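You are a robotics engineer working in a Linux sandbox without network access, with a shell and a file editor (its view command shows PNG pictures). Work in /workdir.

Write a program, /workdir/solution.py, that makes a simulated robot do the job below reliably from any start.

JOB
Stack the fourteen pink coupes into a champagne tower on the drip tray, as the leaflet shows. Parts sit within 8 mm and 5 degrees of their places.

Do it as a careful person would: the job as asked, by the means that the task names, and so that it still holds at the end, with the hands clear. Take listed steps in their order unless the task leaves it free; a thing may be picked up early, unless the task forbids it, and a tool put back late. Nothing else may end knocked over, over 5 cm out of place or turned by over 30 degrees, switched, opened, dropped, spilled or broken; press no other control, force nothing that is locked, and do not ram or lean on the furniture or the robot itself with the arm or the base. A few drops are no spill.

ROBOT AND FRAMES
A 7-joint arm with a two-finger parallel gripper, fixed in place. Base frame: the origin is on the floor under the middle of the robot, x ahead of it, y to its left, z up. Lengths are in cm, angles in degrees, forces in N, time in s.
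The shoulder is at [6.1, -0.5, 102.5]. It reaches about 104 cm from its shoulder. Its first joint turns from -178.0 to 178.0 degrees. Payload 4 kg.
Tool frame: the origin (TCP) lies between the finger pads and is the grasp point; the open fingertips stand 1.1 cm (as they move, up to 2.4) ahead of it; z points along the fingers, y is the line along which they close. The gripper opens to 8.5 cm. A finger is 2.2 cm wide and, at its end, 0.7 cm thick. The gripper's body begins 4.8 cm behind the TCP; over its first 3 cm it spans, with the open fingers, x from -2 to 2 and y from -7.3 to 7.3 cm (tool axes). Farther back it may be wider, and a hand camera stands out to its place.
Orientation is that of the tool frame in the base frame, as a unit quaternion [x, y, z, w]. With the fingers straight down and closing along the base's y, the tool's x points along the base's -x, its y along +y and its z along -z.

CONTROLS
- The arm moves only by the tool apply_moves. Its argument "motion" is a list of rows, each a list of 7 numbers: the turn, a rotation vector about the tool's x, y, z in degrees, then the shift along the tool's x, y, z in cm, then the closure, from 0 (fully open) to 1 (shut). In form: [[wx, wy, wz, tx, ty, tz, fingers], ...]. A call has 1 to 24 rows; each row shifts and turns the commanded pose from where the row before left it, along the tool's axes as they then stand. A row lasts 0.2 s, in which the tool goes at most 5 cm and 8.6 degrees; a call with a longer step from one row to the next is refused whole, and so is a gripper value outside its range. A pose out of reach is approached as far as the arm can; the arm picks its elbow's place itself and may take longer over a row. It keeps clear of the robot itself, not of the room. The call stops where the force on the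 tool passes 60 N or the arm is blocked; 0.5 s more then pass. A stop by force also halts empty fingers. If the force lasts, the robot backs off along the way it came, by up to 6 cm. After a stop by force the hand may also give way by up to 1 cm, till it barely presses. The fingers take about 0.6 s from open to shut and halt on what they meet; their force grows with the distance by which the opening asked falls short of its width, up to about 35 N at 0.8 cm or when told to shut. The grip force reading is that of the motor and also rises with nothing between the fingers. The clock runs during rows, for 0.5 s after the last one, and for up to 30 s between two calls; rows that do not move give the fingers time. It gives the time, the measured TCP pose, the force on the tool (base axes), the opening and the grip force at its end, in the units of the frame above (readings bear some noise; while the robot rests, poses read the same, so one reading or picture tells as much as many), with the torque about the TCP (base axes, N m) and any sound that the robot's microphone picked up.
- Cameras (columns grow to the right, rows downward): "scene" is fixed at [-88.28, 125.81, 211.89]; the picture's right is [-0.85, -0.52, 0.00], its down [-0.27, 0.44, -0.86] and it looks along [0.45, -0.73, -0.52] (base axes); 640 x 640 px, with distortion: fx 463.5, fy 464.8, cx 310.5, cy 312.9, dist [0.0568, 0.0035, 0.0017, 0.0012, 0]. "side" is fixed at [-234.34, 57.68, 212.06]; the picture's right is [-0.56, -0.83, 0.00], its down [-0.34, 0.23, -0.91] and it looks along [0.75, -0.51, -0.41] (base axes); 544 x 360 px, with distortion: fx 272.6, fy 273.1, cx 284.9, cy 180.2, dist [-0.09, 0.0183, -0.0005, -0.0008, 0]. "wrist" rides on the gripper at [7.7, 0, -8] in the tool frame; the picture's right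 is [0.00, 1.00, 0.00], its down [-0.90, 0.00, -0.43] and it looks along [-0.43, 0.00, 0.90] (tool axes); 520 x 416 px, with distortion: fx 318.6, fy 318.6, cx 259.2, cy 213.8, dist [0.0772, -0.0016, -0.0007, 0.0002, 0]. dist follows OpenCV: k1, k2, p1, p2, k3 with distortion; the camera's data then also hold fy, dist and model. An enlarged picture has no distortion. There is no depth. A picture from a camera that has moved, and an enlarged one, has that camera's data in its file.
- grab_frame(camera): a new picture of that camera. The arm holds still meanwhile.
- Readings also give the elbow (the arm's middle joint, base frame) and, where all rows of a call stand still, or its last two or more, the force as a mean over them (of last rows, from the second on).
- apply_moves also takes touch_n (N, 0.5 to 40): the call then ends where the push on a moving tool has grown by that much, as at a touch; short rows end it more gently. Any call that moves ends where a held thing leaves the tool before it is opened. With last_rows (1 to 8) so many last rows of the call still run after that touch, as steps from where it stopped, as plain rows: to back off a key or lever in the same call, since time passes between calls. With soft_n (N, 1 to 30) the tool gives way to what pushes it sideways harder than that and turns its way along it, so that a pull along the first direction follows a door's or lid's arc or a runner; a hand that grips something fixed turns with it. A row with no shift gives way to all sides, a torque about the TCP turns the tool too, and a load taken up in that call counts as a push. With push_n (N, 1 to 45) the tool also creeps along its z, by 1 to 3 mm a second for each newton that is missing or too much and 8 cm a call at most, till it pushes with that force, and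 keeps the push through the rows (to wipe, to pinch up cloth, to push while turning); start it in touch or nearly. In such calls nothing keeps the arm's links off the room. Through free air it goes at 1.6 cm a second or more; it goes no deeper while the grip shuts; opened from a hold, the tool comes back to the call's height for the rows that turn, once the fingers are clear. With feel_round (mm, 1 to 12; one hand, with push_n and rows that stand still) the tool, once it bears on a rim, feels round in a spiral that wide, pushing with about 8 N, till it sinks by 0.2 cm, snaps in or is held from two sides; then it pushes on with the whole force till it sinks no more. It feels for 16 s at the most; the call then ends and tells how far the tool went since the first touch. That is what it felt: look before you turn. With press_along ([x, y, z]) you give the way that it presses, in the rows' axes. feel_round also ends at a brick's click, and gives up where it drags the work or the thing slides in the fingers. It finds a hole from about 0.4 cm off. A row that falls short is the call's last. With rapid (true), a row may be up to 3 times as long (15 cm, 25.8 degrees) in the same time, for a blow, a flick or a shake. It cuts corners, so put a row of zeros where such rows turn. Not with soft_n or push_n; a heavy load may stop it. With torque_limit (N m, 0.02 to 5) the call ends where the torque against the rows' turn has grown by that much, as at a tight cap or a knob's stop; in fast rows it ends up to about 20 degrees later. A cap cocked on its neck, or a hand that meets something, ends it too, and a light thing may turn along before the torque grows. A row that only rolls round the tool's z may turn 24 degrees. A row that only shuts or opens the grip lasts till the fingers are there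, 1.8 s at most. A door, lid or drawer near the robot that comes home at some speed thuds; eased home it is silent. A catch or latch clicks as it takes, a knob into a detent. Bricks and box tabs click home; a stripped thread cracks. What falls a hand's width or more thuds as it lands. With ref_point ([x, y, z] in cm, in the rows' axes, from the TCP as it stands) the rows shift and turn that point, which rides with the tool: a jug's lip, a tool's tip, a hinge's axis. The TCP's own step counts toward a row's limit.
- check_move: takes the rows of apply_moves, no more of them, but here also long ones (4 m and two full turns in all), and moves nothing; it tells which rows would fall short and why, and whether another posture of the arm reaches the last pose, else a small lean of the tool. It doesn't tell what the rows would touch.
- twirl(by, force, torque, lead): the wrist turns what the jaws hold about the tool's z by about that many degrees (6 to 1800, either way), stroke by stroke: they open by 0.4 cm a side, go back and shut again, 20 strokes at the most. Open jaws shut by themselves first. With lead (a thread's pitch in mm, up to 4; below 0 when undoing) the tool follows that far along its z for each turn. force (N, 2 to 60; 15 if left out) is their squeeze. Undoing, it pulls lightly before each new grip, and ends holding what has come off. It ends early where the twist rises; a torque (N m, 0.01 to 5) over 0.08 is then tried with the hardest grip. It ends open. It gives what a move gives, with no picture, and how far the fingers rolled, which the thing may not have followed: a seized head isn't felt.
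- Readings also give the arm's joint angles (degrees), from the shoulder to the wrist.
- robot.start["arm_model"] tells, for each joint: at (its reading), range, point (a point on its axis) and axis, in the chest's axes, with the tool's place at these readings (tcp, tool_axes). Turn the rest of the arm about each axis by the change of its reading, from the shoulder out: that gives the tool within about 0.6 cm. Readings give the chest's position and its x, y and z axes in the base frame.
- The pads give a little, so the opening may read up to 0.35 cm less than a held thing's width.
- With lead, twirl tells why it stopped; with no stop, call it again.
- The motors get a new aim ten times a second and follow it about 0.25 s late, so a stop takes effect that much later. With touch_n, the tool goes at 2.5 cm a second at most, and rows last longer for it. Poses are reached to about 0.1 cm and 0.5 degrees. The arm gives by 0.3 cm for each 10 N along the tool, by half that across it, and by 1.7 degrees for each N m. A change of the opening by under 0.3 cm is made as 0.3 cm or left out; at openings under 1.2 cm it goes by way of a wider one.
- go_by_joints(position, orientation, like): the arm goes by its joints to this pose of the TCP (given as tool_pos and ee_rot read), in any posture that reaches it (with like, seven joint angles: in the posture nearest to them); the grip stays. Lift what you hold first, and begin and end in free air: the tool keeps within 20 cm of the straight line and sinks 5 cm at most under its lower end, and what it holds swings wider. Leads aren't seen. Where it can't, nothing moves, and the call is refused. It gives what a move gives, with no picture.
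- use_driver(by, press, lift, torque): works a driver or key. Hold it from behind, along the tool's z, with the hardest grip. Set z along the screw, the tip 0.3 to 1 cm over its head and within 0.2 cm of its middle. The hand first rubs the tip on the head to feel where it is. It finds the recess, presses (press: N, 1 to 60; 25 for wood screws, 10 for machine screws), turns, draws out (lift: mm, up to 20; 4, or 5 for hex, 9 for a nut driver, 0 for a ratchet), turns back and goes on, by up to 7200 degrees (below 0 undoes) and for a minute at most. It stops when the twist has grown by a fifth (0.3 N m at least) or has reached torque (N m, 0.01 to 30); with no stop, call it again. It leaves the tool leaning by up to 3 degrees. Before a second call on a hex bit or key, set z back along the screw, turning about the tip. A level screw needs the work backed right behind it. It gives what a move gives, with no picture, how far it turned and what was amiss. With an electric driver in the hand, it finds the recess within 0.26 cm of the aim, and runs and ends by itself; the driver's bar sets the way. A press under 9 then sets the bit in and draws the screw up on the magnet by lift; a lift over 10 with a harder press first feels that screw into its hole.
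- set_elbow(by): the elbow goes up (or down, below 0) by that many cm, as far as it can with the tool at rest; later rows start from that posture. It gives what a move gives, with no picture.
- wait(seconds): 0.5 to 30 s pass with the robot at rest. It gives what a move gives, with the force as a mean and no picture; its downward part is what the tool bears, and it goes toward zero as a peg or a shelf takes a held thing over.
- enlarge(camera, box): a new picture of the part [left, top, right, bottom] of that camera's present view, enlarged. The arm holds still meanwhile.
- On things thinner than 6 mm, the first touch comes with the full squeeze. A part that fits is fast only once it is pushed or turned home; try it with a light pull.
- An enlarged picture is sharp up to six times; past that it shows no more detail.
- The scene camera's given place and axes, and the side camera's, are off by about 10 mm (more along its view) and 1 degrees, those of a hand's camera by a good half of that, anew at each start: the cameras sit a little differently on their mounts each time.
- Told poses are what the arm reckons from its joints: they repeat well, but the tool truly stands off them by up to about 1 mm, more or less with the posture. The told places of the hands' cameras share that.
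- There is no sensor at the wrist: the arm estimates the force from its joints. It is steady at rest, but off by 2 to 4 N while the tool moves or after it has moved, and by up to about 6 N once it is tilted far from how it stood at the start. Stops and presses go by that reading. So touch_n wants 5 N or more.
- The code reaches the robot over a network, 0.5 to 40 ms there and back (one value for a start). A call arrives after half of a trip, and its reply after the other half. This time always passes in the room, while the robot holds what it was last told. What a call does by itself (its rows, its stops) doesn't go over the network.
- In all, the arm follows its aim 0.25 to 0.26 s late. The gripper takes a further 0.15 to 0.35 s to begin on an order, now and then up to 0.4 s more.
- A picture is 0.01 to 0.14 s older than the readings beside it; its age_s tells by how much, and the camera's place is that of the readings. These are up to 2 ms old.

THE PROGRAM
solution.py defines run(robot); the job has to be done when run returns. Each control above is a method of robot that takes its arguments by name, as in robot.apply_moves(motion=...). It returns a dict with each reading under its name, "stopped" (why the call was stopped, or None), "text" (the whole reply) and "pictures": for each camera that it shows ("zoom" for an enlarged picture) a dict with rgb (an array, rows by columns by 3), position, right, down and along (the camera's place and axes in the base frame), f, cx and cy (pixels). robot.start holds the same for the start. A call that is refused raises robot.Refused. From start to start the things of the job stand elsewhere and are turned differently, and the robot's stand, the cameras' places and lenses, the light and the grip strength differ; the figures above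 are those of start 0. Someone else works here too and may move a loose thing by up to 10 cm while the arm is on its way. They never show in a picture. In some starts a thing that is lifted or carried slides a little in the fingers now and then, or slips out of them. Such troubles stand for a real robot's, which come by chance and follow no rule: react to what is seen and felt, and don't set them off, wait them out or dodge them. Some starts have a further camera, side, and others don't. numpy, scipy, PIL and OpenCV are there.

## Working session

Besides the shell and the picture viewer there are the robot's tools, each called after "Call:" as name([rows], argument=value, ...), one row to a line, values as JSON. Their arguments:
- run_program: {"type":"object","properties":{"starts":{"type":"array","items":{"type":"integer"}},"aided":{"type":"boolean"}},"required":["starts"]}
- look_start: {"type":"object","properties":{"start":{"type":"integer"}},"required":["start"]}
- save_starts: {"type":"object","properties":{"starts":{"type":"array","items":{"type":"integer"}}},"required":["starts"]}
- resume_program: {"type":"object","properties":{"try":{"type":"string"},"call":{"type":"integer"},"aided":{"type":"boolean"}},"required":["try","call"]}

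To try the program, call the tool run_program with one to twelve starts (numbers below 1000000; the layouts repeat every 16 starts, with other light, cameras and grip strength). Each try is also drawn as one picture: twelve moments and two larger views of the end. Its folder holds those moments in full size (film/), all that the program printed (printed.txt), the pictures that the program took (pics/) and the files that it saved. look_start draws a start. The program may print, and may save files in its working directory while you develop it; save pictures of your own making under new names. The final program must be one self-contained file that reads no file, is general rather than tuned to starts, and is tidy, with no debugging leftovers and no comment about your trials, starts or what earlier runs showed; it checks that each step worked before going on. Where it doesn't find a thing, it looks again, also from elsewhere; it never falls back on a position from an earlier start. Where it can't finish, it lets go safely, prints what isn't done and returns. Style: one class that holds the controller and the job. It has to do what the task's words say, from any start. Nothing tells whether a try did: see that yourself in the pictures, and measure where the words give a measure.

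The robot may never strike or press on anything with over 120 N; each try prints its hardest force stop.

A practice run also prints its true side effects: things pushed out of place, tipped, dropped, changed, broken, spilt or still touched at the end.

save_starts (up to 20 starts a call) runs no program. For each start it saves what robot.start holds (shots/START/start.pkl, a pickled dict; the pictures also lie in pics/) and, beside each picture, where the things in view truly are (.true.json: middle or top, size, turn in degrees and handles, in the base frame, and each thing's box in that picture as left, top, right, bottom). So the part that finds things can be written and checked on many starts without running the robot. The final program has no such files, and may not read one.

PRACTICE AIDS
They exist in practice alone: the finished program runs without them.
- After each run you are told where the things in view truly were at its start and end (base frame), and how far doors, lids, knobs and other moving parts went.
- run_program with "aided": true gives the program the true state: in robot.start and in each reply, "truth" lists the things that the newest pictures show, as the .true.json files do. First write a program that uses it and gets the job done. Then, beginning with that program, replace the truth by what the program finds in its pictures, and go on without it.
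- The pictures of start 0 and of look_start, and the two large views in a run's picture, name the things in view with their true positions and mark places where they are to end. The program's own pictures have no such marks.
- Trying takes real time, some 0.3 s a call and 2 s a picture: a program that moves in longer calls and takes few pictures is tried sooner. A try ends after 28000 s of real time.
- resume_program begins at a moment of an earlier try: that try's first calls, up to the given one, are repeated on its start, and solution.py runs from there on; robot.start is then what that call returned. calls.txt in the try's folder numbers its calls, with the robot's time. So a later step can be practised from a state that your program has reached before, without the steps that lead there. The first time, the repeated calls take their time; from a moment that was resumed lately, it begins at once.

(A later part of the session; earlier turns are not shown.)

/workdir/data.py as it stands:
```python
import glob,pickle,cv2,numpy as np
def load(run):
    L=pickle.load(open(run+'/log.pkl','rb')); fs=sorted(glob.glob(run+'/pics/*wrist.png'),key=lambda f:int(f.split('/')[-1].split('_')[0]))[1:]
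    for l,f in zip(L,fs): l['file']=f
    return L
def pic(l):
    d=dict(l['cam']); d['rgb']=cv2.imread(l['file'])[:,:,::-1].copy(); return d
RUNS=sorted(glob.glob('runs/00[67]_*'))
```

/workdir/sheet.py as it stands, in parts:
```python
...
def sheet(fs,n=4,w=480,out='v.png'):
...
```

```bash
cd /workdir && for r in runs/016_*; do echo $r; grep -v '^      #' $r/dbg.txt | cut -c1-330; done
```

```text
runs/016_start0
CALIB [ 0.18  0.23 -1.09] [ 0.18 -0.04 -0.05] table 74.23 [45.61 24.47 45.07]
CALIB [ 0.18  0.23 -1.09] [ 0.18 -0.04 -0.05] table 74.23 [45.61 24.47 45.07]
STRAYS []
STOCK True 13 14 [[70.6, -14.7, 84.0], [80.3, -5.8, 84.0], [68.4, 1.2, 84.0], [75.9, 19.5, 84.0], [69.9, 33.8, 84.0], [63.2, 10.3, 84.0], [42.2, 62.8, 84.0], [40.0, 47.7, 84.0], [28.7, 58.4, 84.0], [28.3, 42.2, 84.0], [12.3, 43.6, 84.0], [0.0, 56.7, 84.0], [21.7, 30.8, 84.0], [52.2, 0.2, 84.0]]
TOPPLED at 68
STRAYS []
STOCK True 9 14 [[80.3, -5.8, 84.0], [73.9, -12.2, 84.0], [68.4, 1.2, 84.0], [63.2, 10.3, 84.0], [69.9, 33.8, 84.0], [75.9, 19.5, 84.0], [42.2, 62.8, 84.0], [32.1, 56.7, 84.0], [39.9, 47.7, 84.0], [28.2, 42.2, 84.0], [4.1, 56.9, 84.0], [12.3, 43.6, 84.0], [21.7, 30.8, 84.0], [52.2, 0.2, 84.0]]
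cpu 17.727556785
runs/016_start13
CALIB [ 0.   -0.69  0.4 ] [-0.38  0.13 -0.34] table 74.10 [48.26 27.67 41.45]
CALIB [ 0.  -0.7  0.4] [-0.39  0.13 -0.34] table 74.10 [48.26 27.67 41.45]
STRAYS []
STOCK True 13 14 [[79.3, -8.5, 83.9], [58.8, -9.1, 83.9], [69.6, -18.6, 83.9], [73.6, 20.8, 83.9], [64.6, 6.9, 83.9], [81.3, 7.4, 83.9], [41.3, 53.1, 83.9], [23.6, 69.0, 83.9], [21.3, 49.8, 83.9], [8.6, 60.4, 83.9], [30.4, 40.6, 83.9], [12.8, 41.1, 83.9], [21.6, 31.9, 83.9], [53.1, 1.0, 83.9]]
TOPPLED at 72
TOWER []
STRAYS [[64.0, -16.0, 78.0], [38.0, 49.0, 78.0], [5.0, 53.0, 78.0]]
LYING [ 64.   -15.99  77.6 ] [(array([ 62.53, -15.82,  78.12]), array([-1.  ,  0.01,  0.09]))] [(array([ 67.41, -15.88,  77.68]), np.float64(84.85657044223143))] [([67.1, -15.8, 77.6], 85)]
LYING [38.   49.01 77.6 ] [(array([36.95, 47.97, 78.37]), array([-0.61, -0.78,  0.09]))] [(array([39.96, 51.81, 77.93]), np.float64(84.887674483055))] [([39.6, 51.8, 77.6], 85)]
cpu 24.963081967
runs/016_start8
CALIB [-0.57 -0.09  0.79] [-0.01  0.15  0.08] table 74.05 [44.87 11.21 -1.55]
CALIB [-0.57 -0.09  0.79] [-0.01  0.15  0.08] table 74.05 [44.87 11.21 -1.55]
STRAYS [[92.0, -29.0, 78.0]]
STOCK True 13 14 [[34.3, -39.4, 83.8], [52.1, -36.3, 83.8], [64.7, -13.5, 83.8], [78.3, 24.1, 83.8], [58.0, 43.4, 83.8], [44.2, 58.4, 83.8], [44.6, 36.5, 83.8], [30.8, 61.9, 83.8], [33.6, 46.5, 83.8], [32.9, 32.7, 83.8], [50.4, -11.6, 83.8], [33.0, -12.6, 83.8], [44.6, -25.7, 83.8], [32.9, -23.5, 83.8]]
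topple the arm fell short of a pose
TOPPLED at 70
TOWER []
STRAYS [[42.0, 53.0, 78.0], [37.0, -44.0, 78.0], [92.0, -29.0, 78.0]]
LYING [41.99 53.   77.55] [(array([41.75, 51.75, 78.02]), array([-0.23, -0.97,  0.09]))] [(array([42.87, 56.5 , 77.6 ]), np.float64(85.08071486471978))] [([42.9, 56.2, 77.6], 85)]
LYING [ 36.99 -44.    77.55] [(array([ 37.01, -45.42,  78.37]), array([ 0.36, -0.93,  0.08]))] [(array([ 35.27, -40.86,  78.  ]), np.float64(85.59563132711797))] [([35.5, -41.2, 77.6], 85)]
STOCK True 9 12 [[52.1, -36.3, 83.8], [64.7, -13.5, 83.8], [78.3, 24.1, 83.8], [60.6, 40.5, 83.8], [44.6, 36.6, 83.8], [33.5, 46.5, 83.8], [30.8, 61.9, 83.8], [32.9, 32.8, 83.8], [50.4, -11.6, 83.8], [33.0, -12.6, 83.8], [44.6, -25.7, 83.8], [33.0, -23.5, 83.8]]
cpu 24.244572123
```

```bash
cd /workdir && ls runs | tail -4 && tail -28 runs/016_start13/dbg.txt | cut -c1-330; grep -B3 'topple the' runs/016_start8/dbg.txt | cut -c1-400
```

```text
015_start31
016_start0
016_start13
016_start8
      #96 go_by t 201.7 [40.44, -28.93, 114.46] q [-24   0  16  93   0  61   0] F [1.0, -0.8, 1.5] w 8.52 0.1  
      #97 apply t 206.7 [43.17, 32.89, 115.34] q [  50   28  -12   55   30  103 -103] F [0.3, -2.8, -0.3] w 8.52 0.0  
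      #99 apply t 210.4 [42.27, 23.78, 115.36] q [ 20  -1 -13  94   0  63   1] F [-0.6, -1.0, -0.7] w 8.52 0.1  
      #101 apply t 214.2 [50.98, 21.11, 115.34] q [  3  29 -14  55 -18 100  95] F [0.3, -1.6, 0.0] w 8.52 0.1  
TOWER []
STRAYS [[64.0, -16.0, 78.0], [38.0, 49.0, 78.0], [5.0, 53.0, 78.0]]
      #103 apply t 220.4 [62.93, 5.4, 106.35] q [ 54  30  46  86  18  53 -70] F [-0.1, -1.0, -1.2] w 8.52 0.1  
      #104 apply t 223.0 [65.39, -0.6, 103.56] q [ 34  58  51  42   4  97 -94] F [-0.5, -0.7, -0.3] w 8.52 0.0  
      #106 apply t 229.0 [57.57, -29.53, 103.65] q [-67  63 -66  44  10  94  86] F [1.5, -3.4, 0.1] w 8.52 0.0  
      #107 apply t 230.1 [57.43, -29.94, 103.56] q [-66  64 -66  39  10  97  88] F [0.8, -3.5, -2.0] w 8.52 0.0  
      #109 apply t 231.3 [52.17, -26.82, 109.61] q [-74  55 -70  52   6  96  85] F [2.0, -3.3, 1.8] w 8.52 0.1  
      #110 apply t 232.4 [52.18, -26.96, 115.63] q [-69  53 -69  40   4 105  82] F [1.2, -2.1, -2.5] w 8.52 0.1  
      #111 go_by t 237.2 [44.83, -22.7, 114.5] q [-36   1  -5  93   0  62   1] F [1.7, -1.7, -0.4] w 8.52 0.2  
      #112 apply t 239.6 [48.19, -11.63, 103.63] q [-21  -4  -5 134  -4   2   4] F [0.4, -3.6, -0.1] w 8.52 0.1  
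LYING [ 64.   -15.99  77.6 ] [(array([ 62.53, -15.82,  78.12]), array([-1.  ,  0.01,  0.09]))] [(array([ 67.41, -15.88,  77.68]), np.float64(84.85657044223143))] [([67.1, -15.8, 77.6], 85)]
      #114 apply t 249.1 [25.3, 54.45, 103.38] q [ -77  -53 -139   48   14   93  -97] F [0.6, -3.2, -0.6] w 8.52 0.1  
      #115 apply t 250.3 [24.03, 55.17, 103.44] q [ -77  -55 -139   45   13   95  -97] F [1.1, -3.5, 1.6] w 8.52 0.1  
      #117 apply t 251.4 [22.22, 49.36, 109.54] q [ -73  -43 -143   56   20   96  -99] F [0.6, -2.1, 1.6] w 8.52 0.1  
      #118 apply t 252.6 [22.22, 49.39, 115.51] q [ -75  -43 -143   45   21  105  -93] F [-1.0, -3.4, -0.2] w 8.52 0.0  
      #119 go_by t 265.4 [28.51, 39.03, 114.49] q [51  1 -9 93  0 61  0] F [1.0, -1.7, -0.3] w 8.52 0.1  
      #120 apply t 269.2 [49.25, 38.4, 103.56] q [ 12  53 -27  46 -22  97 104] F [-0.9, -0.5, -1.6] w 8.52 0.1  
      #122 apply t 273.0 [29.01, 35.21, 103.64] q [  4  -9 -45 136 -76  11  76] F [0.8, -2.7, -0.7] w 8.52 0.1  
LYING [38.   49.01 77.6 ] [(array([36.95, 47.97, 78.37]), array([-0.61, -0.78,  0.09]))] [(array([39.96, 51.81, 77.93]), np.float64(84.887674483055))] [([39.6, 51.8, 77.6], 85)]
      #124 apply t 277.6 [29.02, 35.1, 109.66] q [ -6 -20 -43 127 -56  31  56] F [1.0, -3.6, -1.7] w 8.52 0.1  
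      #125 apply t 278.7 [29.07, 35.16, 115.68] q [ -9 -24 -39 117 -48  44  48] F [0.8, -3.5, -2.5] w 8.52 0.0  
      #126 go_by t 282.2 [30.61, 37.62, 114.51] q [50  1 -7 93  0 61  0] F [0.8, -3.2, -1.4] w 8.52 0.0  
      #127 apply t 286.7 [-8.81, 50.38, 103.98] q [ 112   46  -35   62   58  108 -130] F [2.0, -1.4, 0.0] w 8.52 0.0  ["out of reach, approached as far as the arm can: row 15 (row 15: the arm would meet the robot's body; short by 1.3 cm and 1.0 degrees)"]
cpu 24.963081967
      #40 apply t 88.5 [34.41, -39.83, 82.85] q [-53  68  23  45 -26 110  15] F [-0.8, -0.1, 2.4] w 7.65 23.3  
      #41 apply t 89.4 [34.42, -39.84, 82.87] q [-53  68  23  45 -26 110  15] F [-1.0, -0.4, 3.7] w 8.53 0.0  
      #42 apply t 91.8 [34.53, -39.92, 92.91] q [-66  63 -20  38   3 117  -4] F [-1.4, -0.5, 1.8] w 8.53 0.1  ['out of reach, approached as far as the arm can: row 7 (row 7: joint 6 at its end (1 is at the shoulder); short by 1.2 cm and 1.0 degrees)']
topple the arm fell short of a pose
```

```bash
cd /workdir && python3 - <<'E'
from data import *; from sheet import sheet
L=load('runs/016_start13')
fs=[l['file'] for l in L if 'find_fallen' in l['tag'][0] or 'look_at'==l['tag'][1]][-8:]
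sheet(fs,4,440)
E
```

```text
(no output)
```

View /workdir/v.png

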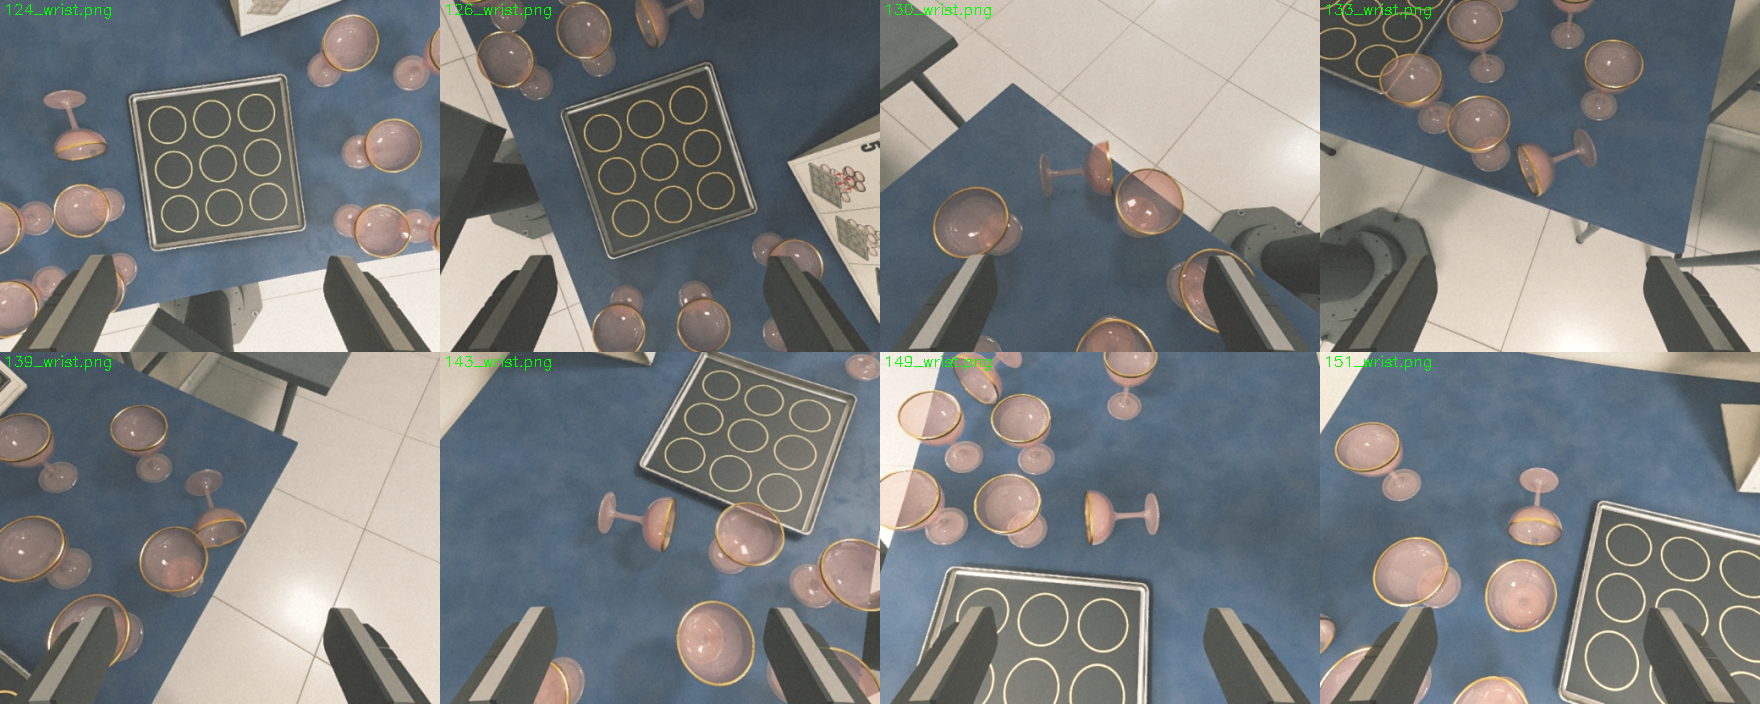

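```bash
cd /workdir && ls && cat mk.sh && wc -l src/* && cat src/a_head.py
```

```text
aided.py
b1.py
b2.py
base.py
core.py
data.py
ev.py
ih.py
keep
kin.py
mk.sh
mounts.pkl
ov.py
ov_scene.png
ov_wrist.png
pics
res.py
runs
sheet.py
shots
solution.py
src
start0
t1.py
t2.py
t3.py
t4.py
t5.py
t6.py
t7.py
v.png
vis.py
#!/bin/sh
# mk.sh [dev|final] [extra]
cd /workdir
cat src/a_head.py src/b_vis.py src/c_job.py > core.py
if [ "$1" = final ]; then cp core.py solution.py; else cat core.py src/dev.py $2 > solution.py; fi
python3 -c "import ast;ast.parse(open('solution.py').read())"
  101 src/a_head.py
  182 src/b_vis.py
  689 src/c_job.py
   64 src/dev.py
   20 src/extra.py
 1056 total
"""Stacks fourteen coupes into a 9-4-1 champagne tower on the drip tray.

The wrist camera finds the gold rims of the coupes and the gold rings of the tray. Each coupe is
taken from above by the outside of its bowl, measured again in the hand and set down by touch.
One that has fallen over is stood up again. A coupe's place is the middle of its rim, and its axis
points from the foot to the rim. Lengths are in cm, angles in degrees.
"""
from types import SimpleNamespace

import cv2
import numpy as np
from scipy.ndimage import maximum_filter
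from scipy.optimize import least_squares
from scipy.spatial.transform import Rotation

UP = np.array([0.0, 0.0, 1.0])

# The coupes, the tray and the leaflet.
COUNT = 14
HEIGHT = 9.8
BOWL = 4.0              # outer radius of the bowl
FOOT = 3.22             # radius of the foot
RIM_LINE = 3.9          # radius of the gold line on the rim
LYING = 85.5            # tilt of a coupe that lies on its side
RING = 3.39             # radius of the gold rings on the tray
PITCH = 8.4             # from ring to ring
TRAY_HALF = 14.5
TRAY_FLOOR, RING_TOP, TRAY_EDGE, LEAFLET_TOP = 0.5, 0.58, 1.6, 26.5    # over the table
GRID = np.array([[row, column] for row in (1, 0, -1) for column in (1, 0, -1)])
# The leaflet's order: back row, middle row, front row, second tier, top. In pitches and tiers.
SLOTS = np.vstack([np.c_[GRID, np.zeros(9)],
                   [[row, column, 1] for row in (0.5, -0.5) for column in (0.5, -0.5)], [[0, 0, 2]]])
SEATED = 0.4            # a coupe that stands farther from its slot is set again
SEATED_BELOW = 0.62     # the same for one that bears others

# The robot.
UPPER_ARM, FOREARM, HAND = 42.0, 31.4, 31.0
STRETCH = (28.0, 71.5)  # usable distances from the shoulder to the wrist's middle
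WRIST_BEND, WRIST_TURN = 112, 140
CAMERA = np.array([7.7, 0.0, -8.0])
OPEN, SHUT_ON_BOWL = 0.0, 0.24
BOWL_WIDTHS = (7.1, 8.3)    # openings that tell of a bowl between the fingers
# Angles between the fingers and a coupe's axis: those with which it can be stood on the table,
# and those with which a lying one can only be laid elsewhere.
LEANS = (0, 10, 18, 26, 34, 42, 50, 58, 66)
LYING_LEANS = (85, -85, 70, 100, -100, -70, 115, -55)
# Points on the outside of the open hand and its camera, in the tool's frame.
HULL = np.array([[x * half, side * y, z]
                 for half, y, z in ((1.1, 4.3, 1.25), (1.1, 5.0, 1.25), (1.1, 5.15, 0), (1.1, 5.6, -1),
                                    (1.1, 6.1, -2), (1.4, 7.0, -3.2), (2.0, 5.0, -2.85), (2.0, 7.3, -4.5),
                                    (2.0, 3.0, -4.8), (2.0, 6.5, -8), (3.8, 3.0, -8), (4.5, 3.0, -14),
                                    (4.0, 4.0, -19), (4.0, 4.0, -25), (5.0, 6.0, -31))
                 for x in (-1, 0, 1) for side in (-1, 1)]
                + [[x, y, -6.5] for x in (6, 10) for y in (-4, 0, 4)])


def rotation(vector):
    return Rotation.from_rotvec(vector).as_matrix()


def turn_of(matrix):
    return Rotation.from_matrix(matrix).as_rotvec()


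def unit(vectors):
    return vectors / np.linalg.norm(vectors, axis=-1, keepdims=True)


def swing(a, b):
    """The least rotation that takes one unit vector to another."""
    return Rotation.from_quat(np.r_[np.cross(a, b), 1 + a @ b]).as_matrix()


def heading(degrees):
    return np.array([np.cos(np.radians(degrees)), np.sin(np.radians(degrees)), 0.0])


def tilted(yaw, tilt):
    """The unit vector that leans from upright towards yaw."""
    return np.sin(np.radians(tilt)) * heading(yaw) + np.cos(np.radians(tilt)) * UP


def bearing(vector):
    return np.degrees(np.arctan2(vector[1], vector[0]))


def wrapped(degrees, period=360):
    return (degrees + period / 2) % period - period / 2


def apart(a, b):
    """Level distance between places."""
    return np.linalg.norm((np.asarray(a) - b)[..., :2], axis=-1)


def attitude(yaw, lean):
    """Tool axes: fingers down and leaning towards yaw, which is also the camera's side."""
    x, z = tilted(yaw, 90 - lean), tilted(yaw, 180 - lean)
    return np.array([x, np.cross(z, x), z]).T
```

```bash
cd /workdir && cat src/b_vis.py
```

```text
def make_view(picture, mount):
    rgb = picture["rgb"].astype(np.float32)
    view = SimpleNamespace(
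        told_place=np.array(picture["position"], float),
        told_axes=Rotation.from_matrix(np.array([picture[k] for k in ("right", "down", "along")]).T).as_matrix(),
        focal=np.array([picture["f"], picture.get("fy", picture["f"])]),
        middle=np.array([picture["cx"], picture["cy"]]),
        dist=np.array(picture.get("dist", np.zeros(5)), float),
        size=np.array(rgb.shape[1::-1]), rgb=rgb,
        gold=rgb @ np.float32([0, 1.25, -1]),
        pink=cv2.GaussianBlur(rgb @ np.float32([1, -1.5, 0.5]), (0, 0), 0.8))
    return mounted(view, mount)


def mounted(view, mount):
    view.place = view.told_place + view.told_axes @ mount[:3]
    view.axes = view.told_axes @ rotation(mount[3:])
    return view


def project(view, points):
    local = (points - view.place) @ view.axes
    depth = np.maximum(local[..., 2], 1e-3)
    x, y = np.clip(local[..., 0] / depth, -2, 2), np.clip(local[..., 1] / depth, -2, 2)
    k1, k2, p1, p2, k3 = view.dist
    r2 = x * x + y * y
    gain = np.maximum(1 + r2 * (k1 + r2 * (k2 + r2 * k3)), 0.7)
    u = x * gain + 2 * p1 * x * y + p2 * (r2 + 2 * x * x)
    v = y * gain + 2 * p2 * x * y + p1 * (r2 + 2 * y * y)
    return np.stack([u, v], -1) * view.focal + view.middle


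def inside(view, pixels, margin=2):
    return np.all((pixels >= margin) & (pixels <= view.size - 1 - margin), axis=-1)


def sample(image, pixels):
    pixels = pixels.astype(np.float32)
    return cv2.remap(image, pixels[..., 0], pixels[..., 1], cv2.INTER_LINEAR, borderMode=cv2.BORDER_REPLICATE)


def spokes(axis, count):
    """Unit vectors all round an axis (or round each of many)."""
    side = unit(np.cross(axis, [0.53, 0.85, 0.02]) + 1e-9)
    angle = np.arange(count)[:, None] * 2 * np.pi / count
    return np.cos(angle) * side[..., None, :] + np.sin(angle) * np.cross(axis, side)[..., None, :]


def ridges(image, sigma, level):
    """How line-like each pixel is (0..1), times the cosine and sine of twice its normal's angle."""
    smooth = cv2.GaussianBlur(image, (0, 0), sigma)
    xx, yy, xy = (cv2.Sobel(smooth, cv2.CV_32F, *order, ksize=3) * sigma ** 2 / 4 for order in ((2, 0), (0, 2), (1, 1)))
    spread = np.hypot(xx - yy, 2 * xy) + 1e-6
    strength = np.minimum(spread, (spread - xx - yy) / 2)
    weight = np.clip(strength / level - 0.3, 0, 1)
    return weight * (yy - xx) / spread, -2 * weight * xy / spread


def level_circles(view, z, radius, least=0.4, step=0.12):
    """Gold circles of that radius in the level plane z: rows of x, y, z, score, best first."""
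    half = 0.5 * view.size / view.focal
    corners = np.array([[a * half[0], b * half[1], 1] for a in (-1, 1) for b in (-1, 1)]) @ view.axes.T
    drop = view.place[2] - z
    if drop < 3:
        return np.zeros((0, 4))
    spots = view.place[:2] + corners[:, :2] * drop / np.maximum(-corners[:, 2:], 0.2)
    span = min(1.5 * drop + 4, 48)
    low = np.maximum(spots.min(0), view.place[:2] - span) - 2
    high = np.minimum(spots.max(0), view.place[:2] + span) + 2
    xs, ys = np.meshgrid(np.arange(low[0], high[0], step), np.arange(low[1], high[1], step))
    pixels = project(view, np.stack([xs, ys, np.full_like(xs, z)], -1))
    seen = inside(view, pixels, 4).astype(np.float32)
    flat = sample(cv2.GaussianBlur(view.gold, (0, 0), max(0.5, 0.4 * step * view.focal[0] / drop)), pixels)
    cos2, sin2 = ridges(flat, 1.4, 4.0)
    n = int(radius / step) + 3
    dx, dy = np.meshgrid(np.arange(-n, n + 1), np.arange(-n, n + 1))
    band = np.exp(-0.5 * ((np.hypot(dx, dy) - radius / step) / 0.6) ** 2)
    band, angle = band / band.sum(), 2 * np.arctan2(dy, dx)
    score = sum(cv2.filter2D(part * seen, -1, (band * wave).astype(np.float32), borderType=cv2.BORDER_CONSTANT)
                for part, wave in ((cos2, np.cos(angle)), (sin2, np.sin(angle))))
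    rows, cols = np.nonzero((score >= least) & (score == maximum_filter(score, int(4 / step))))
    found = np.c_[xs[rows, cols], ys[rows, cols], np.full(len(rows), z), score[rows, cols]]
    return found[np.argsort(-found[:, 3])]


def trace(view, centre, axis, radius, reach, count=96):
    """Where the gold line lies beside a supposed circle: pixels, normals, and which of them hold."""
    out = spokes(axis, count)
    pixels = project(view, centre + radius * out)
    along = np.roll(pixels, -1, 0) - np.roll(pixels, 1, 0)
    pace = np.linalg.norm(along, axis=1) / 2 + 1e-6
    along = along / (2 * pace[:, None])
    normal = along[:, ::-1] * [1, -1]
    width = np.abs(np.sum((project(view, centre + (radius + 0.26) * out) - pixels) * normal, 1))
    grain = np.maximum(width, 2.6) / 6
    n = int(np.ceil(6 * reach))
    ticks = np.arange(-n - 7, n + 8)
    line = pixels[:, None] + normal[:, None] * (grain[:, None] * ticks)[..., None]
    profile = np.mean([sample(view.gold, line + (along * pace[:, None] * s)[:, None]) for s in (-0.33, 0, 0.33)], 0)
    profile = cv2.GaussianBlur(profile, (5, 1), 1.2)
    peak, left, right = profile[:, 6:-6], profile[:, :-12], profile[:, 12:]
    response = peak - (left + right) / 2
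    merit = (response - 0.3 * np.abs(left - right))[:, 1:-1] * (1 - 0.4 * (np.arange(-n, n + 1) / n) ** 2)
    rows, best = np.arange(count), merit.argmax(1) + 1
    best = np.clip(best + np.argmax([response[rows, best + k] for k in (-1, 0, 1)], 0) - 1, 1, 2 * n + 1)
    a, b, c = (response[rows, best + k] for k in (-1, 0, 1))
    offset = (best - n - 1 + np.clip(0.5 * (a - c) / np.minimum(a - 2 * b + c, -1e-6), -1, 1)) * grain
    seen = inside(view, line[:, n + 1]) & inside(view, line[:, n + 13])
    return pixels + normal * offset[:, None], normal, seen & (merit.max(1) > 7), seen, 6 * grain


def fit_circle(view, centre, axis, radius, free, reaches=(2.0, 1.0, 0.7)):
    """Fits a circle to the gold line. free: how loosely x, y, z, two tilts and the radius are known."""
    free = np.array(free, float)
    side = spokes(axis, 4)[:2]
    def circle(x):
        x = x * free
        return centre + x[:3], unit(axis + x[3:5] @ side), radius + x[5]
    x = np.zeros(6)
    for reach in reaches:
        target, normal, good, seen, width = trace(view, *circle(x), reach)
        def misses(x):
            c, a, r = circle(x)
            return np.sum((project(view, c + r * spokes(a, len(target))) - target) * normal, 1) / width
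        for scale in np.geomspace(0.4 * reach, 0.12, 4):
            miss = misses(x)
            slope = np.array([misses(x + 1e-3 * e) - miss for e in np.eye(6)]).T / 1e-3
            weight = good / (1 + (miss / scale) ** 2) ** 2 / 0.12 ** 2
            x = x - np.linalg.solve(slope.T * weight @ slope + np.eye(6), slope.T * weight @ miss + x)
    hit = good & (np.abs(misses(x)) < 0.25)
    c, a, r = circle(x)
    return SimpleNamespace(centre=c, axis=a, radius=r, share=hit.mean(), seen=seen.mean(), hit=hit, target=target)


def circle_scores(view, centres, axes, radius, sigma):
    """For many supposed circles, how much of each runs along a gold line in the picture."""
    cos2, sin2 = ridges(view.gold, sigma, 6.0)
    scores = []
    for first in range(0, len(centres), 8000):
        part = slice(first, first + 8000)
        pixels = project(view, centres[part, None] + radius * spokes(axes[part], 48))
        along = np.roll(pixels, -1, 1) - np.roll(pixels, 1, 1)
        angle, seen = 2 * np.arctan2(along[..., 0], -along[..., 1]), inside(view, pixels)
        match = sample(cos2, pixels) * np.cos(angle) + sample(sin2, pixels) * np.sin(angle)
        scores.append(np.sum(match * seen, 1) / np.maximum(seen.sum(1), 24))
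    return np.concatenate(scores)


def fit_foot(view, centre, axis, span, bias=0.0):
    """The coupe's axis, within span of the given one, whose foot best fits a pink disc; and that fit (0..1)."""
    ticks = np.linspace(-span, span, 25)
    tilts = np.stack(np.meshgrid(ticks, ticks), -1).reshape(-1, 2)
    axes = unit(axis + tilts @ spokes(axis, 4)[:2])
    feet, out = (centre - (HEIGHT - 0.1) * axes)[:, None], spokes(axes, 64)
    within, beyond = (sample(view.pink, project(view, feet + (FOOT + edge) * out)) for edge in (-0.08, 0.08))
    scores = np.tanh((within - beyond) / 3).mean(1)
    best = np.argmax(scores - bias * np.minimum(np.linalg.norm(tilts, axis=1) / 0.05, 1))
    return axes[best], scores[best]


def search_rim(views, centres, axes):
    """Of many supposed rims, the one that best fits all pictures once the likeliest are varied; and its score."""
    noise = np.random.default_rng(0)
    for sigma, spread in ((2.5, 0.25), (2.0, 0.15), (1.5, 0.08), (1.5, 0)):
        scores = np.mean([circle_scores(view, centres, axes, RIM_LINE, sigma) for view in views], 0)
        best = np.repeat(np.argsort(-scores)[:150], 30)
        centres = noise.normal(centres[best], spread)
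        axes = unit(noise.normal(axes[best], spread / BOWL))
    return centres[0], axes[0], scores.max()


def covered(view, coupes):
    """Which pixels the coupes (pairs of place and axis) cover, with a margin."""
    mask = np.zeros(view.pink.shape, np.uint8)
    for rim, axis in coupes:
        for part in (((0, 4.6), (2.6, 3.8), (4.6, 1.2)), ((4, 1), (HEIGHT, 1)), ((HEIGHT - 1, 1), (HEIGHT, 3.8))):
            points = np.vstack([rim - down * axis + radius * spokes(axis, 16) for down, radius in part])
            if np.all((points - view.place) @ view.axes[:, 2] > 1):
                cv2.fillConvexPoly(mask, cv2.convexHull(project(view, points).astype(np.int32)), 1)
    return mask
```

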